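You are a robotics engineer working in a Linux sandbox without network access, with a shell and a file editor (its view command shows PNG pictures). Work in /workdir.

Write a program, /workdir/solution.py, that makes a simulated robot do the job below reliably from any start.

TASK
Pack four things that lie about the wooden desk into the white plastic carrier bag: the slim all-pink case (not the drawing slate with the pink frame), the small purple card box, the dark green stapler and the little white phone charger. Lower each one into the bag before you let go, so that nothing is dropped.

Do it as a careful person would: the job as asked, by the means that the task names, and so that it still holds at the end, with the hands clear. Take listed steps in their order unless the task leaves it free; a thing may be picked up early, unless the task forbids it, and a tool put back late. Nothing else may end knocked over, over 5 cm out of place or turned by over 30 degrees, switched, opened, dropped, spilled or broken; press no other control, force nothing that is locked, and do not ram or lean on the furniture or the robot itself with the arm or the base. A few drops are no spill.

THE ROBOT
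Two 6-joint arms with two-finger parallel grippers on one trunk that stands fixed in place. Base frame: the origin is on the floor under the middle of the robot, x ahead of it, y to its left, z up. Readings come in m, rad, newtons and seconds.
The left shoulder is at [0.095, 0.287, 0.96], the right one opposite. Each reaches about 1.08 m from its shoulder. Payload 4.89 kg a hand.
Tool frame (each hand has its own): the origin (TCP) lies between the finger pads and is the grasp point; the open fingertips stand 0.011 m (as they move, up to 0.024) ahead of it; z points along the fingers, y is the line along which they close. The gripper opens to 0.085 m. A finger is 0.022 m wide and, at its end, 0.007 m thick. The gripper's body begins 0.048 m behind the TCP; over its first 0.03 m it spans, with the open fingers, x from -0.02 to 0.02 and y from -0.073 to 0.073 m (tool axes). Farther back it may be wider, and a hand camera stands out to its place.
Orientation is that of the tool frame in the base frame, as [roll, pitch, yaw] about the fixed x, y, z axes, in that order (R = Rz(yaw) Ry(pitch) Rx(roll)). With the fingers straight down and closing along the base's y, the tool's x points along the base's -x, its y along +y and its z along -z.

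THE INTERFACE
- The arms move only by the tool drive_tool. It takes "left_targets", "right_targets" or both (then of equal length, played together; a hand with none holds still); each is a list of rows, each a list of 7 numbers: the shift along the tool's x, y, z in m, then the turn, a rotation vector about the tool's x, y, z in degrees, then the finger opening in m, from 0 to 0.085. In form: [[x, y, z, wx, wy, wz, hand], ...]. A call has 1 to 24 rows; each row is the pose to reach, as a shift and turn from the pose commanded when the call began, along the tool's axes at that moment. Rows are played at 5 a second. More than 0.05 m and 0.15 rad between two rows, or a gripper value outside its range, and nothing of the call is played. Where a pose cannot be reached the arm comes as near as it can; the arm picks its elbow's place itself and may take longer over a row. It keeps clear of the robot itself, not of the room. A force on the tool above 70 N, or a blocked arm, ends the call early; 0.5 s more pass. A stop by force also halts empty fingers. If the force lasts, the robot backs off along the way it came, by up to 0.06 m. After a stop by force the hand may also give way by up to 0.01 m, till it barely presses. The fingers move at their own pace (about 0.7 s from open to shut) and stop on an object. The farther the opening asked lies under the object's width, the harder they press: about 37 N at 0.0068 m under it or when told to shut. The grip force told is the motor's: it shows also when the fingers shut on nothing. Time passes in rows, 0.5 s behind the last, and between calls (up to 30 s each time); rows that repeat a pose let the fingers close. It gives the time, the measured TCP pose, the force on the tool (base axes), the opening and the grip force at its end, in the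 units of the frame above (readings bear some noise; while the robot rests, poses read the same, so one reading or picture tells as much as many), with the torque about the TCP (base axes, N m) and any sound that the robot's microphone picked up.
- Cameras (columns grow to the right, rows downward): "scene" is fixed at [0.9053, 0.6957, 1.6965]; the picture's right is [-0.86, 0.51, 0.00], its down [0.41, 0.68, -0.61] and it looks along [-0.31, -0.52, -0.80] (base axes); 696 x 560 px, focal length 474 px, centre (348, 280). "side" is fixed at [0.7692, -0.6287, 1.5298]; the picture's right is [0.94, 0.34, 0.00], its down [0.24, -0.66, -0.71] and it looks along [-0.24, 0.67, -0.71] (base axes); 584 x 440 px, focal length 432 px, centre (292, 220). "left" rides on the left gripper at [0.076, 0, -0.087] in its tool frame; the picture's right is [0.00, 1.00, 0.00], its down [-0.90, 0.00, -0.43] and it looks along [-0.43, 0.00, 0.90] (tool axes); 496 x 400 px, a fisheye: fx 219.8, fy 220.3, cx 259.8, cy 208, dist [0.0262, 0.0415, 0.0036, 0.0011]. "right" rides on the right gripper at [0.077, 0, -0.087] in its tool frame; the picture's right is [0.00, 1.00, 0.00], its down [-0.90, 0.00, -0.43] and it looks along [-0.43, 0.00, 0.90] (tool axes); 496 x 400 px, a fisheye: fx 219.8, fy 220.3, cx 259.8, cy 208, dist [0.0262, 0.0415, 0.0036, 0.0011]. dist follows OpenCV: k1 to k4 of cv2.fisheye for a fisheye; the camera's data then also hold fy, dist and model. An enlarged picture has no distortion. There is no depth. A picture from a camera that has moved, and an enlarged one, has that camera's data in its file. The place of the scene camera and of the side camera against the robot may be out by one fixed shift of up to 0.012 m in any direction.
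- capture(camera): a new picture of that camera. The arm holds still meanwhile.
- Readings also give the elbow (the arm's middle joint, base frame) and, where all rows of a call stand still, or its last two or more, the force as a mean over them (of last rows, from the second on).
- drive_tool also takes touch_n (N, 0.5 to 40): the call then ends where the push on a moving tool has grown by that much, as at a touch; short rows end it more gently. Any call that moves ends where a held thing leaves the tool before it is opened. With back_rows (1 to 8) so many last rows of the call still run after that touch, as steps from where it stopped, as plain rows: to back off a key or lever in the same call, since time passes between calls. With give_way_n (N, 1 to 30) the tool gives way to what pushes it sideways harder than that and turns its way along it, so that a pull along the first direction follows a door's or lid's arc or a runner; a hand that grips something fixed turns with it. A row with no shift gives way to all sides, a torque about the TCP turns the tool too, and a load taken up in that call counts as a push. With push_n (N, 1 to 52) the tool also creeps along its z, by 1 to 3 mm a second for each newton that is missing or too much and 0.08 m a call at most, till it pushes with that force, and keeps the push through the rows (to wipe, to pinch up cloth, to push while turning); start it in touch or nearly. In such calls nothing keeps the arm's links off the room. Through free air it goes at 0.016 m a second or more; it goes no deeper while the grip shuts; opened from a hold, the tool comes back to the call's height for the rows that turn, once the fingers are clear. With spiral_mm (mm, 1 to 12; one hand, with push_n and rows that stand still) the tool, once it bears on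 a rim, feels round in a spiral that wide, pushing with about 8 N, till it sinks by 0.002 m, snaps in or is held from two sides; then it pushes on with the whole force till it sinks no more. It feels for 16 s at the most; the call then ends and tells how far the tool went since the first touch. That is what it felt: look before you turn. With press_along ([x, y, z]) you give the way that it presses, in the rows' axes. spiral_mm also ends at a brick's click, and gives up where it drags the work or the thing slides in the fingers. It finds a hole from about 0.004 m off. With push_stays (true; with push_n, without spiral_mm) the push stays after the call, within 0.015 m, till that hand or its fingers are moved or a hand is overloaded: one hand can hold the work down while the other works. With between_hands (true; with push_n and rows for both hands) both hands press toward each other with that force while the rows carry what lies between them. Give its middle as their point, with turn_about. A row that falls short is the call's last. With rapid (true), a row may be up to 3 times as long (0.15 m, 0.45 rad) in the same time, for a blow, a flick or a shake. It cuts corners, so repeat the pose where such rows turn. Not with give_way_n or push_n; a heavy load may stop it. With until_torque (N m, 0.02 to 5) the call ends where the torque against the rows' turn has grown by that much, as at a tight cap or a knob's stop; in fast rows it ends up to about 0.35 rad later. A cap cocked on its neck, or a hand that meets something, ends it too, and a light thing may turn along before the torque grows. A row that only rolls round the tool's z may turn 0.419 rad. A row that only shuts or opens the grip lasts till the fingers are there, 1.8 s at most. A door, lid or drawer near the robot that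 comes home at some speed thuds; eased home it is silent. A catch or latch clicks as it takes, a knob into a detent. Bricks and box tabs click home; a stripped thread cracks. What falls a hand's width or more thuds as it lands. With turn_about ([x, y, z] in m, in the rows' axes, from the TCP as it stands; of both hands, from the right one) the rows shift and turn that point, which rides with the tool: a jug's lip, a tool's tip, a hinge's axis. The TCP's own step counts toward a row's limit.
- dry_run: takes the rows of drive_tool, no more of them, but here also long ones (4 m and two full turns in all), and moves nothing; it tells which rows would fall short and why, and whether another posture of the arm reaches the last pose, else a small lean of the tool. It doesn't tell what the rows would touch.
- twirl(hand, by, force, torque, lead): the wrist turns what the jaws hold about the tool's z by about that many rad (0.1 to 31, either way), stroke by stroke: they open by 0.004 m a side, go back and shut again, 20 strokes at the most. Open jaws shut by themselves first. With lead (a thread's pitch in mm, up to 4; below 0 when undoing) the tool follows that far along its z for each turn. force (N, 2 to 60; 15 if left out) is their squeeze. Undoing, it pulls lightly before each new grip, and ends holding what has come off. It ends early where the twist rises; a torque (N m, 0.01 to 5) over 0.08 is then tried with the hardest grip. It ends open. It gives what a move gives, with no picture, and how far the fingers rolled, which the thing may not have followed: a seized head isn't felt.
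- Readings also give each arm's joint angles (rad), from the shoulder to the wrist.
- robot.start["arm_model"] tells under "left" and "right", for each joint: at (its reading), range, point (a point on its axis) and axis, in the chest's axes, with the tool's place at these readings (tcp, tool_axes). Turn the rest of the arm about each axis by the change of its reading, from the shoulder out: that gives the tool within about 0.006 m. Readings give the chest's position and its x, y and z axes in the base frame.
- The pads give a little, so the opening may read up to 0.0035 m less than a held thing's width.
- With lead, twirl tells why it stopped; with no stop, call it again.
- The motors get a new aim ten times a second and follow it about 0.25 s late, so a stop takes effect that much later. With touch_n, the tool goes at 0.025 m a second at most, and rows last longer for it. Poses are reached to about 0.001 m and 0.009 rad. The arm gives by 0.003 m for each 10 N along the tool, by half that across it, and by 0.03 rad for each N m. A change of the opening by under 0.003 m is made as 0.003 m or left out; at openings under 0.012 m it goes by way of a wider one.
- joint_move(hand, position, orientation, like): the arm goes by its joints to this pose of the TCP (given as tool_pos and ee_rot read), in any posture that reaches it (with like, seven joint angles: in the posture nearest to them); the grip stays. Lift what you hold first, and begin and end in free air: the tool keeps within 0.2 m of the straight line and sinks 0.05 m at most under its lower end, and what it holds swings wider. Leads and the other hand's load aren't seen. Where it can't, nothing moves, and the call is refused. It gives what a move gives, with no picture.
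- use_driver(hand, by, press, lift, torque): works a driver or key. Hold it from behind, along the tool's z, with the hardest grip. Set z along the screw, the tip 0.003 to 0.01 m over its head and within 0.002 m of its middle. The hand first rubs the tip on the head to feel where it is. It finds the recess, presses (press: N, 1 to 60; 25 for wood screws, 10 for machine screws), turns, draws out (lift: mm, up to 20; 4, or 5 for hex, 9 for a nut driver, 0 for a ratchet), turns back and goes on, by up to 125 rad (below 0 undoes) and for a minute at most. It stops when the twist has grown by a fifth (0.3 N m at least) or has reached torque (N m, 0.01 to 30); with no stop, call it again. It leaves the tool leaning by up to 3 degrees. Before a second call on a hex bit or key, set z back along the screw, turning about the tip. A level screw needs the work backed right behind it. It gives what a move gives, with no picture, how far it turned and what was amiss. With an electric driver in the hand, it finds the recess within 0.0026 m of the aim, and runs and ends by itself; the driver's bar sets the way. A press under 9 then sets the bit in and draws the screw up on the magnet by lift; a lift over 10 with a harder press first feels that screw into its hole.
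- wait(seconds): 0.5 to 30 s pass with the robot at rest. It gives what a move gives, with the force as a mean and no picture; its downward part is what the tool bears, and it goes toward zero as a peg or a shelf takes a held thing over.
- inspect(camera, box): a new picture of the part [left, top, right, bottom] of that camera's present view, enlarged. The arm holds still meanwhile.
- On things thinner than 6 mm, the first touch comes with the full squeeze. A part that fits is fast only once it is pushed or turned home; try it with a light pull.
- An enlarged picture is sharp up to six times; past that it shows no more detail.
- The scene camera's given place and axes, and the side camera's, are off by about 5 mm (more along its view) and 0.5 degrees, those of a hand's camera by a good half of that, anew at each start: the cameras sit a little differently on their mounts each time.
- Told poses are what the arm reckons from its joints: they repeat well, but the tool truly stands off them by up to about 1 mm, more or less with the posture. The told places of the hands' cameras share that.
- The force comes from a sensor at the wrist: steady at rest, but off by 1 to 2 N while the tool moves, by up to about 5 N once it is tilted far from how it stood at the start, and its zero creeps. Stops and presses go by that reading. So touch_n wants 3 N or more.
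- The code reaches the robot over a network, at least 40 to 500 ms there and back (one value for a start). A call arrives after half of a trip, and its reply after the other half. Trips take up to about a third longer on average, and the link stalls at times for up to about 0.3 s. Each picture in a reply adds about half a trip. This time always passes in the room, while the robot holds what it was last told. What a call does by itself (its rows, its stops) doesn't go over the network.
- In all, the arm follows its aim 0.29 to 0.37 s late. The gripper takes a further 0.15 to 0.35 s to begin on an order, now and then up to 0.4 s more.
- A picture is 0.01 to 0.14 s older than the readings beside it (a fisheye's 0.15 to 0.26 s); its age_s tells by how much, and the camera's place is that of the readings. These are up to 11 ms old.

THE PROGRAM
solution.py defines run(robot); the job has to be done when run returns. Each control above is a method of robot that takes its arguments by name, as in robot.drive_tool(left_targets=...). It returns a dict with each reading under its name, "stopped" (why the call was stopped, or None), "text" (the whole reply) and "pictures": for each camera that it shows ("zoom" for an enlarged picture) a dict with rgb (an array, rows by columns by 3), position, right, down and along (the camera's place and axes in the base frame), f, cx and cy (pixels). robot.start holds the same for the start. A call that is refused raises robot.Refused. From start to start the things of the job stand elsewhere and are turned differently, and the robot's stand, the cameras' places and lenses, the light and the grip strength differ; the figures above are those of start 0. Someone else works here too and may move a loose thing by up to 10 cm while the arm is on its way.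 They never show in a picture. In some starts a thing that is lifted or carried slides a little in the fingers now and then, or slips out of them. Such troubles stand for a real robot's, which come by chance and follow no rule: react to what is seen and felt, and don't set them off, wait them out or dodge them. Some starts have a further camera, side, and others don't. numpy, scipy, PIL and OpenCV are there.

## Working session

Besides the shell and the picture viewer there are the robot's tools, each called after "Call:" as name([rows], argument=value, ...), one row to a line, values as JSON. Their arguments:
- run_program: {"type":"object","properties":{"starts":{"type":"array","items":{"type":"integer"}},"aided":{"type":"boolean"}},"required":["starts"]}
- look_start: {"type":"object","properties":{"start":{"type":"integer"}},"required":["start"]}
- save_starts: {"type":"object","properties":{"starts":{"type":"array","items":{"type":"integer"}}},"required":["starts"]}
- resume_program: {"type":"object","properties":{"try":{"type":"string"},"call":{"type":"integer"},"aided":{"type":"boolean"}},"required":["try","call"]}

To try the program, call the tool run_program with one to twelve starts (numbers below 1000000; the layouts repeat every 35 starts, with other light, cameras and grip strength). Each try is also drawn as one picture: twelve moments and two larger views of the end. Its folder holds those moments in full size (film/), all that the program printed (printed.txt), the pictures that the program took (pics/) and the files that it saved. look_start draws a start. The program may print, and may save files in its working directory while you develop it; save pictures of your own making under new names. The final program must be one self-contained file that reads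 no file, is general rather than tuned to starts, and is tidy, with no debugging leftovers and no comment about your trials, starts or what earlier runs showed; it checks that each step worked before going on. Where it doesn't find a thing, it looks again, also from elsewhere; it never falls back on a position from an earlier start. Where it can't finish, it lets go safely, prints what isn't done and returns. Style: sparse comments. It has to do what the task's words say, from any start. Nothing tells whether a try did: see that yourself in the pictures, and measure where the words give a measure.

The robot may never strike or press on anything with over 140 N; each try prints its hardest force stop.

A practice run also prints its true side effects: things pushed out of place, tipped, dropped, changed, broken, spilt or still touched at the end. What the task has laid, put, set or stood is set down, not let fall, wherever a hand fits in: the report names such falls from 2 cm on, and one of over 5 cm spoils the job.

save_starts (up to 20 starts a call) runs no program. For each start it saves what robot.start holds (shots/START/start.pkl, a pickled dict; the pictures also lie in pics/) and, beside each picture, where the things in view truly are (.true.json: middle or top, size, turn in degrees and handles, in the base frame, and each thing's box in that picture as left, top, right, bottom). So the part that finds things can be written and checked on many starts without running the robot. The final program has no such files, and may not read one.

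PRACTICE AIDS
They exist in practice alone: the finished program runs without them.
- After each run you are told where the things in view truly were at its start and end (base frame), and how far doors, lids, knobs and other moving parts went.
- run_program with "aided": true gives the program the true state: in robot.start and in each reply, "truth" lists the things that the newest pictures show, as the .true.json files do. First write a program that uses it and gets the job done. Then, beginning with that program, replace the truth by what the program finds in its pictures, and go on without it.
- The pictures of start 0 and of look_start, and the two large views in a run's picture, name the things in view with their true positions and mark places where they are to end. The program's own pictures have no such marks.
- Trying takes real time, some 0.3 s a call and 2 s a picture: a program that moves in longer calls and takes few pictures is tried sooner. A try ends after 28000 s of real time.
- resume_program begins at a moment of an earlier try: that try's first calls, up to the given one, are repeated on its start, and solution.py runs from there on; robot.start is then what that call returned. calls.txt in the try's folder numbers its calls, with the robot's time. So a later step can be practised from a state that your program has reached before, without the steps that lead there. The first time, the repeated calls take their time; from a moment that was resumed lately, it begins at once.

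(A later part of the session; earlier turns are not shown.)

```bash
cd /workdir; cat src/a_see.py src/b_find.py
```

```text
"""Packs the card box, the pink case, the stapler and the charger into the carrier bag.

Heights come from stereo between shifted pictures of a hand camera. The bag is limp,
so each thing goes in along a straight line on which nothing touches its walls.
"""
import itertools
from dataclasses import dataclass, replace

import cv2
import numpy as np
from scipy import ndimage
from scipy.spatial import ConvexHull, cKDTree
from scipy.spatial.transform import Rotation


@dataclass(frozen=True)
class Kind:
    name: str
    size: tuple
    tone: tuple  # log of red/green, blue/green and brightness, against the bag's white
    spread: tuple
    lane: float  # where it best lies in the bag, to the left of the opening's middle
    rounding: float  # how far under its top the outline is seen
    prongs: float = 0.0
    bears: bool = True  # whether another thing may be laid on it
    pale: bool = False  # whether it looks like the bag


# In the order of packing: two side by side on the bag's floor, then one on each of them.
KINDS = (
    Kind("card box", (0.090, 0.060, 0.020), (-0.01, 0.30, -0.25), (0.09, 0.14, 0.65), 0.046, 0.0),
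    Kind("pink case", (0.105, 0.039, 0.020), (0.87, 0.21, -0.45), (0.22, 0.14, 0.75), -0.027, 0.0065),
    Kind("charger", (0.040, 0.034, 0.022), (-0.01, -0.03, 0.10), (0.07, 0.09, 0.55), -0.027, 0.007,
         prongs=0.016, pale=True),
    Kind("stapler", (0.114, 0.030, 0.040), (-0.22, -0.06, -0.65), (0.08, 0.08, 0.55), 0.033, 0.0055, bears=False),
)

UP = np.array([0.0, 0.0, 1.0])
FLIP = np.diag([-1.0, 1.0, -1.0])  # the tool's axes with the fingers straight down
NOMINAL_DESK = 0.75
EYE_HEIGHT = 0.39
BASELINE = 0.035
TRUSTED = 0.45  # least score of a stereo match
SURE = 2.3  # most misfit of a thing that is taken
OPEN = 0.085
RELEASE = 0.007
FILM = 0.004
# Where a hand's camera looks down from to survey the desk.
STATIONS = (("right", 0.68, -0.12), ("left", 0.75, 0.42), ("left", 0.66, 0.20),
            ("right", 0.74, -0.30), ("left", 0.70, 0.62))


class Trouble(Exception):
    pass


# ---------------------------------------------------------------- pictures

def blur(image, sigma):
    return cv2.GaussianBlur(image, (0, 0), sigma)


def disc(radius):
    size = 2 * max(1, round(radius)) + 1
    return cv2.getStructuringElement(cv2.MORPH_ELLIPSE, (size, size))


def morph(mask, operation, radius):
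    return cv2.morphologyEx(mask.astype(np.uint8), operation, disc(radius)) > 0


def project(picture, points):
    offset = np.asarray(points, float) - picture["position"]
    x, y, z = (offset @ np.asarray(picture[axis]) for axis in ("right", "down", "along"))
    if picture.get("model") == "fisheye":
        radius = np.hypot(x, y) + 1e-12
        angle = np.arctan2(radius, z)
        scale = angle * np.polyval([*picture["dist"][::-1], 1], angle ** 2) / radius
    else:
        scale = 1 / np.maximum(z, 1e-6)
    return np.stack([picture["f"] * x * scale + picture["cx"],
                     picture.get("fy", picture["f"]) * y * scale + picture["cy"]], -1)


def sample(picture, points):
    """The colours that the picture shows at a grid of points, and which of them it shows."""
    pixels = (project(picture, points) - 0.5).astype(np.float32)
    rgb = np.asarray(picture["rgb"], np.float32)
    shown = ((pixels >= 0) & (pixels <= np.array(rgb.shape[1::-1]) - 1)).all(-1)
    return cv2.remap(rgb, pixels, None, cv2.INTER_LINEAR, borderMode=cv2.BORDER_REPLICATE), shown


def plane(centre, shape, step, level):
    x, y = ((np.arange(n) - (n - 1) / 2) * step + c for n, c in zip(shape, centre))
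    return np.stack(np.broadcast_arrays(x[:, None], y[None, :], level), -1)


def lay_flat(picture, centre, shape, step, level):
    rgb, shown = sample(picture, plane(centre, 2 * np.array(shape), step / 2, level))
    rays = plane(centre, shape, step, level) - picture["position"]
    above_fingers = rays @ picture["down"] < 0.06 * (rays @ picture["along"])
    return cv2.resize(rgb, shape[::-1], interpolation=cv2.INTER_AREA), shown[::2, ::2] & above_fingers


def tones(rgb, white):
    logs = np.log((blur(rgb, 0.8) + 1) / white)
    return np.dstack([logs[..., 0] - logs[..., 1], logs[..., 2] - logs[..., 1], logs.mean(-1)])


def unlikeness(kind, tone):
    return np.linalg.norm((tone - kind.tone) / kind.spread, axis=-1)


# ---------------------------------------------------------------- stereo

def texture(rgb, shown):
    grey = np.sqrt(rgb.mean(2) + 4)
    detail = blur(grey, 0.6) - blur(grey, 2.5)
    noise = 3 * np.percentile(np.abs(detail[shown]), 40) + 1e-4
    return (shown * detail / np.sqrt(blur(detail ** 2, 1.5) + noise ** 2)).astype(np.float32)


def smooth_costs(costs, grey, slope=0.25, jump=6.0):
    """Semi-global matching along rows and columns."""
    total = np.zeros_like(costs)
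    for axis, way in itertools.product((0, 1), (1, -1)):
        cost, out, shade = (np.swapaxes(a, 0, axis)[::way] for a in (costs, total, grey))
        path = np.zeros_like(cost[0])
        for i in range(len(cost)):
            path -= path.min(1, keepdims=True)
            edge = np.abs(shade[i] - shade[max(i - 1, 0)])
            best = np.minimum(path, np.maximum(jump / (1 + 6 * edge), 2 * slope)[:, None])
            best[:, 1:] = np.minimum(best[:, 1:], path[:, :-1] + slope)
            best[:, :-1] = np.minimum(best[:, :-1], path[:, 1:] + slope)
            path = cost[i] + best
            out[i] += path
    return total


class Scan:
    """Colour and height of everything below the last of several shifted pictures."""

    def __init__(self, pictures, level, half, step):
        self.eye, self.axes = pictures[-1]["position"], pictures[-1]["axes"]
        self.level, self.step = level, step
        shape = tuple(round(2 * h / step) for h in half)
        sheets = [lay_flat(p, self.eye, shape, step, level) for p in pictures]
        self.rgb, self.shown = sheets[-1]
        self.ground = plane(self.eye, shape, step, level)
        heights = self.trial_heights()
        costs = self.match([texture(*s) for s in sheets], [p["position"] for p in pictures], heights)
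        grey = blur(np.sqrt(self.rgb.mean(2) + 4), 0.7)
        best = smooth_costs(costs, grey).argmin(2).clip(1, len(heights) - 2)
        below, at, above = np.moveaxis(np.take_along_axis(costs, best[..., None] + (-1, 0, 1), 2), 2, 0)
        patches = cv2.filterSpeckles(best.astype(np.int16), -1, 60, 2)[0]
        self.trust = np.where((patches >= 0) & self.shown, 1 - at, -1)
        between = np.clip((below - above) / np.maximum(2 * (below + above - 2 * at), 0.05), -0.5, 0.5)
        self.z = np.interp(best + between, np.arange(len(heights)), heights)
        self.points = self.raised(self.ground, self.z)
        # An edge lends its height to the plain surface beside it; such pixels are not solid.
        slope = np.hypot(*np.gradient(grey))
        on_edge = slope > 0.4 * cv2.dilate(slope, disc(7))
        self.solid = (self.trust > TRUSTED) & on_edge

    def trial_heights(self):
        top = self.eye[2]
        pixel = self.step / (BASELINE * (top - self.level))
        floor, low, high = 1 / top, 1 / (top - self.level + 0.05), 1 / (top - self.level - 0.21)
        return top - 1 / np.r_[np.arange(floor, low, pixel), np.arange(low, high, pixel / 3)]

    def match(self, textures, eyes, heights):
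        own = textures[-1]
        energy = blur(own * own, 1.5) + 0.12
        costs = np.empty((len(heights), *own.shape), np.float32)
        corner = self.ground[0, 0]
        for cost, z in zip(costs, heights):
            scores = []
            for other, eye in zip(textures[:-1], np.array(eyes[:-1])):
                stretch = (eye[2] - self.level) / (eye[2] - z)
                scale = stretch * (self.eye[2] - z) / (self.eye[2] - self.level)
                shift = (eye + (self.raised(corner, z) - eye) * stretch - corner) / self.step
                moved = cv2.warpAffine(other, np.array([[scale, 0, shift[1]], [0, scale, shift[0]]]),
                                       own.shape[::-1], flags=cv2.INTER_LINEAR | cv2.WARP_INVERSE_MAP)
                scores.append(2 * blur(own * moved, 1.5) / (energy + blur(moved * moved, 1.5)))
            cost[:] = 1 - (np.sum(scores, 0) - 0.75 * np.min(scores, 0)) / (len(scores) - 0.75)
        return np.ascontiguousarray(costs.transpose(1, 2, 0))

    def outline_height(self, blob):
        heights = self.z[blob & self.solid]
        return np.mean(np.percentile(heights, [20, 30, 40, 50])) if len(heights) > 15 else None

    def raised(self, ground, z):
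        part = (self.eye[2] - np.asarray(z)) / (self.eye[2] - self.level)
        return self.eye + (ground - self.eye) * part[..., None]


def sheet_shift(reference, other, reach=12):
    """By how many pixels the second texture is shifted against the first, or None."""
    scores = cv2.matchTemplate(other, reference[reach:-reach, reach:-reach], cv2.TM_CCORR)
    i, j = np.unravel_index(scores.argmax(), scores.shape)
    if min(i, j) == 0 or max(i, j) == 2 * reach or scores[i, j] < 0.2 * np.sum(reference ** 2):
        return None
    parts = [(a - c) / (2 * (a - 2 * b + c)) for a, b, c in (scores[i - 1:i + 2, j], scores[i, j - 1:j + 2])]
    return np.array([i, j]) - reach + parts


# ---------------------------------------------------------------- finding things

def rotation(yaw, roll=0.0, tilt=0.0):
    return Rotation.from_euler("ZXY", [yaw, roll, tilt]).as_matrix()


def thinned(points, cell=0.004):
    return points[np.unique(np.floor(points / cell), axis=0, return_index=True)[1]]


@dataclass
class Thing:
    kind: Kind
    foot: np.ndarray  # middle of its underside
    yaw: float
    size: np.ndarray  # as it lies: length, width, height
    misfit: float = 0.0
    roll: float = 0.0

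    @property
    def axes(self):
        return rotation(self.yaw, self.roll)

    def local(self, points):
        return (points - self.foot) @ self.axes


def blobs(mask, least):
    count, labels, stats, _ = cv2.connectedComponentsWithStats(mask.astype(np.uint8), connectivity=4)
    return [labels == i for i in range(1, count) if stats[i, cv2.CC_STAT_AREA] >= least]


def is_pale(tone, tolerance=0.1):
    return np.hypot(tone[..., 0], tone[..., 1]) < tolerance


def find_desk(scan):
    """The height of the wooden top and its brightness, or None."""
    tone = tones(scan.rgb, 1.0)
    wood = (tone[..., 1] < -0.25) & (scan.trust > TRUSTED) & (np.abs(scan.z - NOMINAL_DESK) < 0.1)
    if (wood & scan.solid).sum() < 100:
        return None
    return np.percentile(scan.z[wood & scan.solid], 25), np.median(tone[wood, 2])


def find_bag(scan, desk, white=None):
    """The pixels and the colour of a large pale shape that rises from the desk, or None."""
    usable = scan.shown & (scan.z > desk - 0.02)
    if white is None:
        wood, tone = find_desk(scan), tones(scan.rgb, np.array([0.97, 1.0, 1.1]))
        usable &= is_pale(tone, 0.2) & (tone[..., 2] > (wood[1] - 0.3 if wood else np.inf))
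    else:
        tone = tones(scan.rgb, white)
        usable &= is_pale(tone, 0.12) & (tone[..., 2] > -1.3)
    best, least = None, 0.6
    for blob in blobs(morph(usable, cv2.MORPH_OPEN, 0.004 / scan.step), 0.015 / scan.step ** 2):
        points = scan.points[blob & (scan.trust > TRUSTED)]
        if len(points) > 300:
            low, high = np.percentile(points, [2, 98], axis=0)
            misfit = np.abs(np.log((high - low)[:2] / 0.25)).max() + 5 * abs(low[2] - desk)
            if misfit < least and high[2] > desk + 0.04:
                best, least = blob, misfit
    if best is None:
        return None
    colours = scan.rgb[best]
    return best, np.median(colours[colours.max(1) <= max(245, np.percentile(colours.max(1), 20))], 0)


def measure(kind, scan, blob, desk):
    """The thing that the blob would be, with how badly its size fits."""
    edge = scan.outline_height(blob)
    away = cv2.distanceTransform((~blob).astype(np.uint8), cv2.DIST_L2, 3) * scan.step
    around = (away > 0.008) & (away < 0.035) & scan.shown
    cut_off = (blob & ~ndimage.binary_erosion(scan.shown, iterations=2)).any()
    if cut_off or edge is None or not around.any():
        return None
    pixel = scan.step * (scan.eye[2] - edge) / (scan.eye[2] - scan.level)
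    outline = scan.raised(scan.ground[blob], edge)[:, :2]
    centre, (length, width), degrees = cv2.minAreaRect(outline.astype(np.float32))
    if length < width:
        length, width, degrees = width, length, degrees + 90
    fill = blob.sum() * pixel ** 2 / ((length + pixel) * (width + pixel))
    top = edge + kind.rounding
    stands_out = top - np.percentile(scan.z[around], 25)
    a, b, c = kind.size
    options = []
    for size, odds in (((a, b, c), 0), ((a, c, b), 1.0), ((b, c, a), 1.5)):
        size = np.array([max(size[:2]), min(size[:2]), size[2]])
        errors = [*((length, width) - size[:2]) / (2 * scan.step + 0.05 * size[:2]), odds,
                  max(0.9 - fill, 0) / 0.08,
                  max(0.8 * size[2] - stands_out, 0) / 0.005,
                  max(desk - (top - size[2]), 0) / 0.008,
                  max(top - size[2] - desk - 0.05, 0) / 0.015]
        foot = np.array([*centre, max(top - size[2], desk - 0.002)])
        options.append(Thing(kind, foot, np.radians(degrees), size, np.linalg.norm(errors)))
    return min(options, key=lambda thing: thing.misfit)


def filled(mask):
    return ndimage.binary_fill_holes(morph(mask, cv2.MORPH_CLOSE, 1))


def find(kind, scan, white, desk, worst):
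    """The places in the scan where the thing may lie, the likeliest first."""
    tone = tones(scan.rgb, white)
    unlike, whitish = unlikeness(kind, tone), is_pale(tone, 0.12) & (tone[..., 2] > -1.3)
    smallest = np.prod(sorted(kind.size)[:2]) / scan.step ** 2
    found, distinct = [], []
    # A cut by height parts a thing from what has its colour above or under it.
    layers = (scan.shown, 0), (scan.z < desk + kind.size[2] + 0.025, 1), (scan.z > desk + 0.02, 1)
    for limit, (layer, cut) in itertools.product((0.75, 1.0, 1.4, 1.9), layers):
        mask = filled((unlike < limit) & scan.shown & layer)
        for blob in blobs(morph(mask, cv2.MORPH_OPEN, 0.006 / scan.step), 0.6 * smallest):
            thing = measure(kind, scan, blob, desk)
            if not thing:
                continue
            doubts = [thing.misfit, np.percentile(unlike[blob], 35), cut]
            if kind.pale:  # handles and folds of film hang in the air or lie amid more white
                beside = morph(blob, cv2.MORPH_DILATE, 0.01 / scan.step) & ~morph(blob, cv2.MORPH_DILATE, 2)
                doubts += [max(thing.foot[2] - desk - 0.006, 0) / 0.012, max(whitish[beside].mean() - 0.3, 0) / 0.2]
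            found.append(replace(thing, misfit=np.linalg.norm(doubts)))
    for thing in sorted(found, key=lambda thing: thing.misfit):
        if thing.misfit < worst and all(np.linalg.norm(thing.foot - t.foot) > 0.03 for t in distinct):
            distinct.append(thing)
    return distinct


def shift_seen(thing, picture, white):
    """How far the thing's top is seen from where it should be, in m; 0.03 if it doesn't show there."""
    step, (length, width, height) = 0.001, thing.size
    grid = plane((0, 0), (round(length / step) + 60, round(width / step) + 60), step, height - thing.kind.rounding)
    rgb, _ = sample(picture, thing.foot + grid @ thing.axes.T)
    in_shade = replace(thing.kind, spread=np.multiply(thing.kind.spread, (1, 1, 2)))
    mask = ndimage.binary_fill_holes(unlikeness(in_shade, tones(rgb, white)) < 1.7)
    top = np.ones((round(length / step) - 4, round(width / step) - 4), np.float32)
    cover = cv2.matchTemplate(mask.astype(np.float32), top, cv2.TM_CCORR) / top.size
    if cover.max() < 0.8:
        return 0.03
    places = np.argwhere(cover > cover.max() - 0.02) - (np.array(cover.shape) - 1) / 2
    return min(step * np.linalg.norm(places, axis=1).min(), 0.03)


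# ---------------------------------------------------------------- the bag

class Bag:
    """The bag's walls and contents as points, and a map of the heights to lay things on."""
    CELL, CELLS = 0.003, 130

    def __init__(self, scan, blob, desk, white, kinds=()):
        whole = ndimage.binary_fill_holes(morph(blob, cv2.MORPH_CLOSE, 0.004 / scan.step)) & scan.shown
        covered = morph(whole & ~blob, cv2.MORPH_OPEN, 0.004 / scan.step)
        film = whole & ~morph(covered, cv2.MORPH_DILATE, 3)
        self.desk = desk
        self.walls = thinned(scan.points[film & scan.solid & (scan.z > desk + 0.025)])
        self.top = np.percentile(self.walls[:, 2], 99.5)
        self.rim = self.walls[self.walls[:, 2] > desk + 0.4 * (self.top - desk)]
        self.mouth = self.widest_gap(self.rim[:, :2])

        self.heights = np.full((self.CELLS, self.CELLS), desk + FILM)
        self.firm = np.zeros(self.heights.shape, bool)
        ground = whole & (morph(covered, cv2.MORPH_DILATE, 9) | (scan.z < desk + 0.018))
        self.firm[self.cells(scan.raised(scan.ground[ground], desk))] = True
        self.firm = ndimage.median_filter(self.firm, 3)

        self.contents, self.kinds = np.zeros((0, 3)), set()
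        tone = tones(scan.rgb, white)
        for kind in (kind for kind in kinds if not kind.pale):
            mask = filled(unlikeness(kind, tone) < 1.4) & covered
            for part in blobs(morph(mask, cv2.MORPH_OPEN, 2), 0.0002 / scan.step ** 2):
                edge = scan.outline_height(part)
                if edge:
                    self.add(kind, scan.raised(scan.ground[part], edge) + kind.rounding * UP)
        others = scan.points[whole & ~film & scan.solid]
        others = others[others[:, 2] > ndimage.maximum_filter(self.heights, 5)[self.cells(others)] + 0.008]
        self.contents = np.vstack([self.contents, thinned(others) + (0, 0, 0.004)])

    def add(self, kind, top):
        if np.linalg.norm(top[:, :2].mean(0) - self.mouth) < 0.1:
            self.kinds.add(kind)
        self.contents = np.vstack([self.contents, thinned(top), thinned(top) - (0, 0, 0.011)])
        top = top[top[:, 2] > self.heights[self.cells(top)]]
        self.heights[self.cells(top)], self.firm[self.cells(top)] = top[:, 2], kind.bears

    @staticmethod
    def widest_gap(rim):
        places = plane(rim.mean(0), (61, 61), 0.004, 0)[..., :2].reshape(-1, 2)
        sides = ConvexHull(rim).equations
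        room = np.minimum(cKDTree(rim).query(places, 4)[0][:, -1], -(places @ sides[:, :2].T + sides[:, 2]).max(1))
        return np.average(places, axis=0, weights=np.maximum(room - room.max() + 0.015, 0))

    def cells(self, points):
        index = ((points[..., :2] - self.mouth) / self.CELL + self.CELLS / 2).astype(int)
        return tuple(np.moveaxis(index.clip(0, self.CELLS - 1), -1, 0))

    def resting_places(self, thing, yaw):
        """Where the thing could lie, turned by yaw, and how poorly it would lie there."""
        length, width, height = thing.size
        under = plane((0, 0), (round(length / 0.004), round(width / 0.004)), 0.004, 0).reshape(-1, 3)
        places = plane(self.mouth, (33, 53), 0.003, 0).reshape(-1, 3)
        cells = self.cells(places[:, None] + under @ rotation(yaw).T)
        heights, firm = self.heights[cells], self.firm[cells]
        places[:, 2] = np.percentile(heights, 93, axis=1)
        borne = (heights > places[:, 2:] - 0.006) & firm
        tips = np.zeros(len(places))
        for axis, way in itertools.product((0, 1), (1, -1)):
            side = (way * under[:, axis] > 0.007) & (np.abs(under[:, 1 - axis]) < 0.014)
            if side.any():
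                tips = np.maximum(tips, np.clip(1 - 1.5 * borne[:, side].mean(1), 0, 1))
        faults = 40 * tips + 25 * (1 - firm.mean(1)) + 15 * (1 - borne.mean(1))
        keep = faults < faults.min() + 15
        rise = places[:, 2] - self.desk
        faults += (200 * rise + 2000 * np.maximum(rise + height - 0.075, 0)
                   + np.minimum(800 * np.abs(places[:, 1] - self.mouth[1] - thing.kind.lane), 20))
        return places[keep], faults[keep]

    def way_out(self, laid):
        """The straight way from a landing to well above the rim."""
        return laid.axes[:, 2] * (self.top + 0.06 - laid.foot[2]) / laid.axes[2, 2]

    def shift_seen(self, picture):
        """How far the walls or the contents are seen from where they were scanned, in m."""
        grey = blur(np.sqrt(picture["rgb"].mean(2, dtype=np.float32) + 4), 1.0)
        edges = {**picture, "rgb": np.sqrt(np.hypot(*np.gradient(grey)))}
        shifts = plane((0, 0), (31, 31), 0.002, 0).reshape(-1, 3)
        strength, _ = sample(edges, self.walls + shifts[:, None])
        return np.linalg.norm(shifts[strength.mean(1).argmax()])


# ---------------------------------------------------------------- planning

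def tip_length(opening):
    return 0.011 + 0.94 * (np.sqrt(0.0571 ** 2 - (opening / 2 - 0.005) ** 2) - 0.043)


def hand_boxes(opening, tilt):
    """Boxes round the hand and the space between its fingers: origin between the tips, x ahead, z up."""
    half = opening / 2
    spans = [(0.011, half + 0.007, 0, 0.006), (0.011, half + 0.014, 0.006, 0.016), (0.011, half + 0.014, 0.016, 0.04),
             (0.019, half + 0.032, 0.04, 0.06), (0.019, half / 2 + 0.051, 0.06, 0.08),
             (0.019, max(0.069, half + 0.031), 0.08, 0.115), (0.038, 0.027, 0.122, 0.2), (0.027, 0.038, 0.122, 0.2)]
    parts = [((-x, x), (-y, y), (low, high)) for x, y, low, high in spans]
    parts += [((0.03, 0.055), (-0.015, 0.015), (0.105, 0.145)),
              ((-0.07, -0.038), (-0.013, 0.013), (0.105, 0.14)), ((-0.1, -0.07), (-0.013, 0.013), (0.105, 0.14))]
    corners = np.array([list(itertools.product(*part)) for part in parts]) @ rotation(0, 0, tilt).T
    return list(zip(corners.min(1), corners.max(1)))


class Sweep:
    """The room that some boxes take on their way down along z."""
    LOW, CELL, SHAPE = np.array([-0.16, -0.11, -0.07]), 0.0025, np.array([124, 88, 120])

    def __init__(self, boxes):
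        x, y, z = ((low + (np.arange(n) + 0.5) * self.CELL).astype(np.float32) for low, n in zip(self.LOW, self.SHAPE))
        squares = np.ones(self.SHAPE, np.float32)
        for low, high in np.array(boxes, np.float32):
            dx, dy = (np.maximum(np.maximum(low[k] - v, v - high[k]), 0) ** 2 for k, v in enumerate((x, y)))
            np.minimum(squares, (dx[:, None] + dy)[..., None] + np.maximum(low[2] - z, 0) ** 2, out=squares)
        self.gap = np.sqrt(squares).ravel()

    def risk(self, points, origins, axes, above, margin):
        """For each end point of the way, how closely it passes the points that lie higher than `above`."""
        index = 0
        for k in range(3):
            along = ((points @ axes[:, k] - self.LOW[k]) / self.CELL).astype(np.float32)
            along = along - (origins @ axes[:, k] / self.CELL).astype(np.float32)[:, None]
            index = index * int(self.SHAPE[k]) + along.astype(np.int32).clip(0, int(self.SHAPE[k]) - 1)
        near = np.exp(-self.gap[index] / np.float32(margin))
        return (near * (points[:, 2] > np.reshape(above, (-1, 1)))).sum(1)


@dataclass
class Grasp:
    yaw: float
    tilt: float
    opening: float
    tips: np.ndarray  # the fingertips from the thing's foot, x along the hand's yaw
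    cost: float

    def pose(self, thing):
        """Where the hand is when it holds the thing so, and its attitude."""
        angles = np.array([thing.yaw, thing.roll, self.tilt])
        return thing.foot + thing.axes @ self.tips + tip_length(thing.size[1]) * rotation(*angles)[:, 2], angles


@dataclass
class Plan:
    grasp: Grasp
    laid: Thing  # as it touches down in the bag
    stacked: bool
    cost: float
    risk: float


def neighbours(thing, scan):
    """Points on whatever stands round the thing, also on the plain faces between its edges."""
    length, width, height = thing.size
    x, y, z = np.moveaxis(thing.local(scan.points), -1, 0)
    own = (np.abs(x) < length / 2 + 0.004) & (np.abs(y) < width / 2 + 0.004) & (z < height + 0.02)
    near = ~own & (z > 0.008) & (np.hypot(x, y) < 0.17)
    edges = near & scan.solid & (scan.trust > 0.65)
    faces = near & morph(edges, cv2.MORPH_CLOSE, 0.009 / scan.step) & (z < height + 0.01)
    return thinned(scan.points[edges | faces])


def plan_grasps(hand, thing, scan, bag, bumps):
    """Ways to take the thing that keep the hand clear of its neighbours and of the bag, the best first."""
    length, width, height = thing.size
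    points = np.vstack([neighbours(thing, scan), *bumps]) + 0.002 * UP
    offsets = [s for s in np.arange(-4, 5) * 0.0075 if abs(s) <= max(length / 2 - 0.021, 0)]
    grasps = []
    for tilt, (play, tight) in itertools.product(np.arange(-5, 6) * 0.07, ((0.016, 0), (0.010, 2))):
        opening = min(width + play, OPEN)
        sweep = Sweep(hand_boxes(opening, tilt))
        tips = np.array([(s, 0, max(0.003, height - 0.022) + 0.011 * abs(np.sin(tilt))) for s in offsets])
        for turn in (0, np.pi):
            turned = replace(thing, yaw=(thing.yaw + turn + np.pi) % (2 * np.pi) - np.pi)
            way = thing.foot + tips @ turned.axes.T, turned.axes, 0
            costs = (0.7 * sweep.risk(points, *way, 0.002) + 8 * sweep.risk(bag.rim, *way, 0.0035)
                     + 80 * np.abs(tips[:, 0]) + 4 * abs(tilt) + tight + 0.2 * abs(turned.yaw))
            for tip, cost in zip(tips, costs):
                grasp = Grasp(turned.yaw, tilt, opening, tip, cost)
                position, angles = grasp.pose(turned)
                if hand.reaches(position + 0.1 * UP, angles):
                    grasps.append(grasp)
    return sorted(grasps, key=lambda grasp: grasp.cost)


def plan_landing(hand, thing, grasp, bag, choices, limit):
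    """The best of the resting places and the slant of the way to it, if it costs less than the limit."""
    length, width, _ = thing.size
    ends = np.array([length / 2 + thing.kind.prongs, width / 2, 0])
    sweep = Sweep(hand_boxes(min(width + RELEASE, OPEN), grasp.tilt) + [(-ends - grasp.tips, ends - grasp.tips)])
    walls = np.vstack([bag.walls, bag.rim])  # the rim counts twice
    walls = walls[np.linalg.norm(walls[:, :2] - bag.mouth, axis=1) < 0.14]
    best = None
    for (yaw, places, faults), roll in itertools.product(choices, sorted(np.arange(-5, 6) * 0.07, key=abs)):
        stacked = places[:, 2] > bag.desk + 0.012
        costs = grasp.cost + faults + 3 * abs(yaw) + (4 + 8 * stacked) * abs(roll)
        places, stacked, costs = (values[costs < limit] for values in (places, stacked, costs))
        axes = rotation(yaw, roll)
        # A slanted thing lands on one edge, and then rights itself under the fingertips.
        feet = places + abs(np.sin(roll)) * width / 2 * UP - grasp.tips[2] * axes[:, 2] * (1, 1, 0)
        way = feet + axes @ grasp.tips, axes, places[:, 2] + 0.007
        risks = 4 * sweep.risk(walls, *way, 0.0032) + sweep.risk(bag.contents, *way, 0.0015)
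        for i in np.argsort(costs + risks)[:20]:
            if costs[i] + risks[i] >= limit:
                break
            laid = replace(thing, foot=feet[i], yaw=yaw, roll=roll)
            position, angles = grasp.pose(laid)
            if hand.reaches(position + bag.way_out(laid), angles):
                limit = costs[i] + risks[i]
                best = Plan(grasp, laid, stacked[i], limit, risks[i])
    return best


def plan_packing(hand, thing, scan, bag, bumps):
    """The best grasp together with the landing in the bag that it allows, or None."""
    choices = [(yaw, *bag.resting_places(thing, yaw)) for yaw in sorted(np.arange(-4, 5) * 0.15, key=abs)]
    least = min(faults.min() for _, _, faults in choices)
    best, tried = None, set()
    for grasp in plan_grasps(hand, thing, scan, bag, bumps):
        if len(tried) == 24 or (best and grasp.cost + least + 4 > best.cost):
            break
        if (grasp.tips[0], grasp.tilt) not in tried:
            tried.add((grasp.tips[0], grasp.tilt))
            best = plan_landing(hand, thing, grasp, bag, choices, best.cost if best else np.inf) or best
    return best
```

```bash
cd /workdir; cat src/c_act.py; cat src/dev.py
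```

```text
# ---------------------------------------------------------------- the hands

class Hand:
    """An arm with its gripper and camera. Attitudes are (yaw, roll, tilt) from straight down."""

    def __init__(self, robot, side):
        self.robot, self.side = robot, side
        self.read(robot.start)
        self.grip, self.white, self.lens_error = OPEN, None, np.zeros(3)
        self.shoulder = np.add(robot.start["chest position"], robot.start["arm_model"][side]["point"][0])
        camera = robot.start["pictures"][side]
        self.mount = (camera["position"] - self.position) @ rotation(*self.angles)
        column, row = project(camera, camera["position"] + self.axes[:, 2])
        top = max(round(row) - 110, 0)
        self.zoom_box = [round(column) - 110, top, round(column) + 110, top + 220]

    def read(self, reply):
        self.position = np.array(reply[f"{self.side}_tool_pos"])
        self.axes = Rotation.from_euler("xyz", reply[f"{self.side}_ee_rot"]).as_matrix()
        self.angles = Rotation.from_matrix(self.axes @ FLIP).as_euler("ZXY")
        self.width = reply[f"{self.side}_grip_width"]

    def reaches(self, position, angles):
        x, y, z = position + 0.242 * rotation(*angles)[:, 2] - self.shoulder
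        return abs(angles[0]) <= 2.3 and np.hypot(np.sqrt(max(x * x + y * y - 0.133 ** 2, 0)) - 0.1, z) < 0.805

    def play(self, rows, **options):
        targets = [[*map(float, row), self.grip] for row in rows]
        reply = self.robot.drive_tool(**{f"{self.side}_targets": targets}, **options)
        self.read(reply)
        return reply["stopped"]

    def move(self, position, angles=None, step=0.04, **options):
        """Goes in a straight line; gives the reason if it was stopped."""
        angles = self.angles if angles is None else np.asarray(angles, float)
        for _ in range(12):
            shift, turn = position - self.position, angles - self.angles
            count = int(max(np.linalg.norm(shift) / step, np.abs(turn).sum() / 0.14)) + 1
            rows = []
            for part in np.minimum(np.arange(1, min(count + 1, 24) + 1) / count, 1):
                spin = Rotation.from_matrix(self.axes.T @ rotation(*(self.angles + part * turn)) @ FLIP)
                rows.append([*(part * shift @ self.axes), *spin.as_rotvec(degrees=True)])
            stopped = self.play(rows, **options)
            if stopped or count < 24:
                return stopped
        return "the pose is out of reach"

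        self.grip = float(min(opening, OPEN))
        self.play([[0] * 6])

    def rise(self, height, step=0.04):
        short = height - self.position[2]
        return self.move(self.position + short * UP, step=step) if short > 0.01 else None

    def goes_to(self, position, angles, step=0.04):
        return not self.move(position, angles, step) and np.linalg.norm(self.position - position) < 0.005

    def holds(self, thing):
        return -0.007 < self.width - thing.size[1] < 0.005

    def shut_on_nothing(self):
        return self.width < 0.01

    def picture(self, zoom=False):
        if zoom:
            picture = self.robot.inspect(camera=self.side, box=self.zoom_box)["pictures"]["zoom"]
        else:
            picture = self.robot.capture(camera=self.side)["pictures"][self.side]
        axes = np.array([picture[axis] for axis in ("right", "down", "along")]).T
        return {**picture, "axes": axes, "position": picture["position"] + axes @ self.lens_error}

    def aim(self, eye, angles):
        if self.move(eye - rotation(*angles) @ self.mount, angles):
            raise Trouble(f"the {self.side} arm was stopped on its way to look")

    def scan(self, place, level, wide=False):
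        ring = BASELINE * np.array([(-1, 0, 0), (0, 1, 0), (1, 0, 0), (0, -1, 0), (0, 0, 0)])
        eye = np.array([place[0], place[1], level + EYE_HEIGHT])
        back = np.append((self.shoulder - eye)[:2], 0)
        yaws = (0,) if wide else (0, 0.8, -0.8, 1.57, -1.57, 2.2, -2.2)
        for part, yaw in itertools.product(np.arange(0, 0.6, 0.02), yaws):
            if all(self.reaches(p, (yaw, 0, 0)) for p in eye + part * back + ring - rotation(yaw) @ self.mount):
                break
        pictures = []
        for point in eye + part * back + ring:
            self.aim(point, (yaw, 0, 0))
            pictures.append(self.picture(zoom=not wide))
        return Scan(pictures, level, (0.25, 0.42), 0.002) if wide else Scan(pictures, level, (0.2, 0.2), 0.0013)

    def calibrate(self, scan, desk):
        """Turns the camera about its own place: what the desk then seems to shift is the mount's error."""
        flat = morph(np.abs(scan.z - desk - 0.015) < 0.03, cv2.MORPH_ERODE, 2) & scan.shown
        flat &= np.linalg.norm(scan.ground - scan.eye, axis=-1) < np.hypot(scan.eye[2] - scan.level, 0.19)
        reference = texture(scan.rgb, scan.shown) * flat
        turns, shifts = [], []
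        for angles in ((1.3, 0, 0), (0, 0.35, 0), (0, -0.35, 0), (-1.3, 0, 0)):
            self.aim(scan.eye, angles)
            picture = self.picture()
            shift = sheet_shift(reference, texture(*lay_flat(picture, scan.eye, flat.shape, scan.step, scan.level)))
            if shift is None:
                return False
            turns.append((picture["axes"] - scan.axes)[:2])
            shifts.append(-shift * scan.step)
        error = np.linalg.lstsq(np.vstack(turns), np.hstack(shifts), rcond=None)[0]
        if np.linalg.norm(error) > 0.016:
            return False
        self.lens_error = error
        return True


# ---------------------------------------------------------------- the job

class Job:
    def __init__(self, robot):
        self.hands = {side: Hand(robot, side) for side in ("left", "right")}
        self.desk, self.bag = NOMINAL_DESK, None
        self.surveys, self.last_seen = {}, {}
        self.lifted, self.packed = set(), set()
        self.held = None

    @property
    def travel_height(self):
        return max(self.bag.top + 0.06, self.desk + 0.25) if self.bag else NOMINAL_DESK + 0.28

    def park(self, hand):
        hand.rise(self.travel_height)
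        middle = self.bag.mouth[1] if self.bag else 0.0
        place = np.array([0.58, middle + 0.42 * np.sign(hand.shoulder[1]), self.travel_height + 0.06])
        if np.linalg.norm(hand.position - place) > 0.03:
            hand.move(place, (0, 0, 0))

    def take_turn(self, side):
        """Gets the other hand out of the way and this one up to where it can travel."""
        self.park(self.hands["right" if side == "left" else "left"])
        self.hands[side].rise(self.travel_height)
        return self.hands[side]

    # -------- looking

    def survey(self, station):
        hand = self.take_turn(station[0])
        self.surveys[station] = hand, hand.scan(station[1:], self.desk, wide=True)
        return self.surveys[station]

    def get_bearings(self):
        """Finds the desk and the bag, and takes each camera's mount error and its white."""
        levels = {}
        for station in STATIONS:
            hand, scan = self.survey(station)
            wood = find_desk(scan)
            if not wood:
                continue
            level = wood[0]
            if hand.side not in levels and hand.calibrate(scan, level):
                levels[hand.side] = level + (scan.axes @ hand.lens_error)[2]
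            seen = not self.bag and find_bag(scan, level)
            if seen:
                blob, hand.white = seen
                self.desk, self.bag = level, Bag(scan, blob, level, hand.white)
            if self.bag and len(levels) == len(self.hands):
                break
        if not self.bag:
            raise Trouble("the bag was not found")
        if levels:
            self.desk = float(np.mean(list(levels.values())))
        for hand in self.hands.values():
            if hand.white is None:
                self.look_into_bag(self.take_turn(hand.side))

    def look_into_bag(self, hand):
        for aside in ((0, 0), (0.03, 0), (-0.03, 0.06), (0, -0.06)):
            scan = hand.scan(self.bag.mouth + aside, self.desk)
            if hand.white is None:
                hand.white = (find_bag(scan, self.desk) or (None, None))[1]
            seen = hand.white is not None and find_bag(scan, self.desk, hand.white)
            if seen:
                self.bag = Bag(scan, seen[0], self.desk, hand.white, self.lifted)
                if np.linalg.norm(self.bag.mouth - scan.eye[:2]) < 0.05 or any(aside):
                    return scan
        raise Trouble("the bag's opening was not found")

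    def take_stock(self, hand):
        """Packed is what shows in the bag, and what was set down in it and doesn't show beside it."""
        scan = self.look_into_bag(self.take_turn(hand.side))
        for kind in self.packed - self.bag.kinds:
            for thing in self.on_desk(kind, hand, scan, SURE)[:1]:
                self.packed.remove(kind)
                self.last_seen[kind] = thing.foot
        self.packed |= self.bag.kinds

    def on_desk(self, kind, hand, scan, worst):
        found = find(kind, scan, hand.white, self.desk, worst)
        return [thing for thing in found if np.linalg.norm(thing.foot[:2] - self.bag.mouth) > 0.1]

    def sightings(self, kind):
        """Places to look at closely: the last one known, then those of old and of new surveys."""
        if kind in self.last_seen:
            yield self.last_seen.pop(kind)
        else:
            known = [thing for survey in self.surveys.values() for thing in self.on_desk(kind, *survey, 3.0)]
            for thing in sorted(known, key=lambda thing: thing.misfit)[:1]:
                yield thing.foot
        for station in STATIONS:
            for thing in self.on_desk(kind, *self.survey(station), 4.5)[:2]:
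                yield thing.foot

    def locate(self, kind):
        for place in self.sightings(kind):
            for again in (False, True):
                hand = self.take_turn("left" if place[1] > self.bag.mouth[1] else "right")
                scan = hand.scan(place, self.desk)
                found = self.on_desk(kind, hand, scan, 4.0)
                if not found:
                    break
                off_centre, place = np.linalg.norm((found[0].foot - place)[:2]), found[0].foot
                if found[0].misfit < SURE and (again or off_centre < 0.03):
                    self.last_seen[kind] = place
                    return hand, found[0], scan
        return None

    # -------- handling

    def pick(self, hand, thing, grasp, bumps, leeway):
        """Whether the thing was lifted. Where the fingers met something on their way is added to the bumps."""
        target, angles = grasp.pose(replace(thing, yaw=grasp.yaw))
        hand.grip = float(grasp.opening)
        hand.move(np.array([*target[:2], self.travel_height]), angles)
        if not hand.goes_to(target + 0.08 * UP, angles) or shift_seen(thing, hand.picture(), hand.white) > 0.004:
            return False
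        if hand.move(target + 0.012 * UP, angles, 0.005, touch_n=4) or hand.move(target, angles, 0.0025, touch_n=4):
            tips = hand.position + tip_length(grasp.opening) * hand.axes[:, 2]
            if tips[2] > thing.foot[2] + thing.size[2] - (0.007 if bumps else 0.012):
                pads = plane((0, 0), (5, 2), 0.005, 0).reshape(-1, 3) * (1, grasp.opening / 0.005 + 1.4, 1)
                bumps.append(tips + pads @ hand.axes.T)
                return False
            hand.move(hand.position + 0.003 * UP, angles)
        grasp.tips = grasp.tips + (hand.position[2] - target[2]) * UP
        hand.set_grip(0)
        if not hand.holds(thing) or shift_seen(thing, hand.picture(), hand.white) > leeway:
            hand.set_grip(max(grasp.opening, hand.width + RELEASE))
            return False
        self.held = hand, thing, hand.position, angles
        self.lifted.add(thing.kind)
        hand.move(hand.position + 0.02 * UP, angles, 0.007)
        return True

    def lower_into_bag(self, hand, plan, leeway):
        """Lets go only of a thing that has come down about where it should."""
        laid, out = plan.laid, self.bag.way_out(plan.laid)
        target, angles = plan.grasp.pose(laid)
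        entry, along = target + out, laid.axes[:, 2]
        if not hand.holds(laid) or hand.rise(entry[2], 0.03) or not hand.goes_to(entry, angles, 0.03):
            return
        picture = hand.picture()
        slide = 0 if laid.kind.pale else shift_seen(replace(laid, foot=laid.foot + out), picture, hand.white)
        if not hand.holds(laid) or max(slide, 2 * self.bag.shift_seen(picture)) > leeway:
            return
        # The floor is felt for. Another thing is not pressed, since it would slide on the film.
        end = 0.004 if plan.stacked else -0.02
        if not hand.move(target + 0.015 * along, angles, 0.005, touch_n=4):
            hand.move(target + end * along, angles, 0.002, touch_n=3)
        arrived = hand.holds(laid) and (hand.position - target) @ along < leeway + 0.005
        if arrived or hand.shut_on_nothing():
            hand.set_grip(laid.size[1] + RELEASE)
            self.held = None
            self.packed.add(laid.kind)
        hand.move(hand.position + 0.04 * along, angles, 0.008)
        hand.move(entry, angles, 0.015)

    def empty_hand(self):
        """Sets a thing that is still held back where it lay; notes where a lost one left the hand."""
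        hand, thing, position, angles = self.held
        self.held = None
        hand.set_grip(0)
        if hand.holds(thing):
            hand.rise(self.travel_height + 0.03, 0.03)
            hand.move(np.array([*position[:2], hand.position[2]]), angles, 0.03)
            hand.set_grip(0)
        if hand.shut_on_nothing():
            self.last_seen[thing.kind] = hand.position
            return
        hand.move(position + 0.1 * UP, angles, 0.02)
        hand.move(position - 0.005 * UP, angles, 0.004, touch_n=6)
        hand.set_grip(max(hand.width, thing.size[1]) + RELEASE)
        hand.rise(hand.position[2] + 0.05, 0.01)

    def pack(self, kind):
        bumps, carried = [], 0
        for attempt in range(8):
            located = self.locate(kind)
            if not located:
                return
            hand, thing, scan = located
            plan = plan_packing(hand, thing, scan, self.bag, bumps)
            if plan and (plan.risk < 40 or attempt):
                if not self.pick(hand, thing, plan.grasp, bumps, 0.012 + 0.007 * attempt):
                    hand.rise(hand.position[2] + 0.05, 0.01)
                    continue
                self.lower_into_bag(hand, plan, min(0.012 + 0.01 * carried, 0.035))
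                carried += 1
                if self.held:
                    self.empty_hand()
            self.take_stock(hand)
            if kind in self.packed:
                return

    def work(self):
        self.get_bearings()
        for kind in 2 * KINDS:
            if kind not in self.packed:
                self.pack(kind)

    def finish(self):
        if self.held:
            self.empty_hand()
        for hand in self.hands.values():
            self.park(hand)
        missing = [kind.name for kind in KINDS if kind not in self.packed]
        print("Not packed: " + ", ".join(missing) if missing else "All four things are in the bag.")


def run(robot):
    job = Job(robot)
    try:
        job.work()
    except Exception as error:
        print("Stopped early:", error)
    job.finish()


# ================= development logging =================
import pickle as _pk, time as _time, traceback as _tb
_OUT = []; _print = print
def print(*a): _OUT.append(' '.join(map(str, a)))
_LOG = []; _T = {}; _NOW = [0.0]
_NAMES = {"card box": "card box", "pink case": "toy harmonica case", "stapler": "stapler", "charger": "phone charger"}
def _r(v, n=4): return np.round(np.asarray(v, float), n).tolist()
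def _true(name):
    t = _T.get(name)
    return '' if not t else f"TRUE {t['centre']} yaw {t.get('yaw')} tilt {t.get('tilt')} z {t.get('foot_top_z', t.get('top_z'))} {t.get('corners','')}"
class _Spy:
    def __init__(s, robot):
        s._r = robot; s.start = robot.start; s.Refused = robot.Refused; s._note(robot.start)
    def _note(s, o):
        for t in o.get('truth', []) or []: _T[t['name']] = t
        _NOW[0] = o.get('time', _NOW[0])
    def __getattr__(s, name):
        f = getattr(s._r, name)
        def call(**kw):
            o = f(**kw); s._note(o)
            light = {k: v for k, v in o.items() if k not in ('pictures', 'arm_model')}
            light['pictures'] = {c: {k: v for k, v in p.items() if k != 'rgb'} for c, p in (o.get('pictures') or {}).items()}
            _LOG.append((name, kw, light))
            if o.get('stopped'): print(f'  [{len(_LOG)}] STOP', o['stopped'][:70], {k: o[k] for k in o if k.endswith(('tool_pos', '_force', 'grip_width')) and k.split('_')[0] + '_targets' in kw})
            if 'sound' in o.get('text', ''): print(f'  [{len(_LOG)}] SOUND', [l for l in o['text'].split('\n') if 'sound' in l])
            return o
        return call
def _wrap(owner, name, after):
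    f = owner[name] if isinstance(owner, dict) else getattr(owner, name)
    def g(*a, **k):
        t = _time.process_time(); n = len(_LOG); o = f(*a, **k)
        try: print(f'[{n}-{len(_LOG)} t={_NOW[0]:.0f} cpu={_time.process_time() - t:.1f}] {name}', after(o, *a, **k))
        except Exception as e: print('log error', name, repr(e))
        return o
    if isinstance(owner, dict): owner[name] = g
    else: setattr(owner, name, g)
def _clr(plan, bag):
    thing, grasp = plan.laid, plan.grasp
    ends = np.array([thing.size[0] / 2 + thing.kind.prongs, thing.size[1] / 2, 0])
    B = np.array(hand_boxes(thing.size[1] + RELEASE, grasp.tilt) + [(-ends - grasp.tips, ends - grasp.tips)]); B[:, 1, 2] = 9
    F = thing.axes; out = {}
    for nm, P in (('wall', bag.walls), ('cont', bag.contents)):
        P = P[P[:, 2] > thing.foot[2] + 0.007]
        if len(P) < 3: continue
        q = (P - thing.foot - F @ grasp.tips) @ F
        D = np.linalg.norm(np.maximum(np.maximum(B[:, None, 0] - q, q - B[:, None, 1]), 0), axis=2) * 1000
        d = np.sort(D, 1)[:, 1]; l, r = (np.sort(np.where(m, D, 999), 1)[:6, 1].min() for m in (q[:, 1] > 0, q[:, 1] < 0))
        out[nm] = [int(v) for v in (l, r, d[6:8].min(), d[8], d[9:11].min(), d[11])]
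    return out
def _th(t): return f'{t.kind.name} {_r(t.foot)} yaw {np.degrees(t.yaw):.0f} size {_r(t.size, 3)} misfit {t.misfit:.2f}'
_wrap(Hand, 'calibrate', lambda o, h, *a: f'{h.side} {_r(h.lens_error * 1000, 1)} {o}')
_wrap(Hand, 'scan', lambda o, h, *a, **k: f'{h.side} eye {_r(o.eye, 3)} yaw {h.angles[0]:.2f} {k}')
_wrap(Job, 'get_bearings', lambda o, j: f'desk {j.desk:.4f} whites {[h.white for h in j.hands.values()]}')
_wrap(Job, 'look_into_bag', lambda o, j, h: f'mouth {_r(j.bag.mouth, 3)} top {j.bag.top:.3f} walls {len(j.bag.walls)} contents {len(j.bag.contents)} seen {[k.name for k in j.bag.kinds]} ' + _true('white carrier bag'))
_wrap(Job, 'on_desk', lambda o, j, k, *a: f'{k.name}: {[_th(t) for t in o]} ' + _true(_NAMES[k.name]))
_wrap(globals(), 'shift_seen', lambda o, t, *a: f'{o:.4f} of {_r(t.foot)} ' + _true(_NAMES[t.kind.name]))
_wrap(Bag, 'shift_seen', lambda o, *a: f'BAG {o:.4f}')
_wrap(globals(), 'plan_packing', lambda o, h, t, s, b, *a: o and f'grasp yaw {o.grasp.yaw:.2f} tilt {o.grasp.tilt:.1f} open {o.grasp.opening:.3f} tips {_r(o.grasp.tips)} cost {o.grasp.cost:.1f} | spot {_r(o.laid.foot, 3)} yaw {o.laid.yaw:.2f} roll {o.laid.roll:.2f} cost {o.cost:.1f} risk {o.risk:.1f} clr {_clr(o, b)}')
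_wrap(Job, 'pick', lambda o, j, h, t, *a: f'{o} width {h.width} at {_r(h.position)} ' + _true(_NAMES[t.kind.name]))
_wrap(Job, 'lower_into_bag', lambda o, j, h, p, *a: f'released {not j.held} expected touch at {_r(p.grasp.pose(p.laid)[0])} ' + _true(_NAMES[p.laid.kind.name]))
_wrap(Job, 'empty_hand', lambda o, j: f'{[h.width for h in j.hands.values()]}')
for _n in globals().get('_EXTRA', []): _wrap(*_n)
_run = run
def run(robot):
    try: _run(_Spy(robot))
    except Exception: print(_tb.format_exc())

    open('dev.txt', 'w').write('\n'.join(_OUT) + '\n'); t = '\n'.join(_OUT)
    _print('picks', t.count('] pick True'), 'failed', t.count('] pick False'), 'kept', t.count('released False'), _OUT[-1][-600:])
    _pk.dump(({k: v for k, v in robot.start.items() if k != 'pictures'}, _LOG), open('log.pkl', 'wb'))
```

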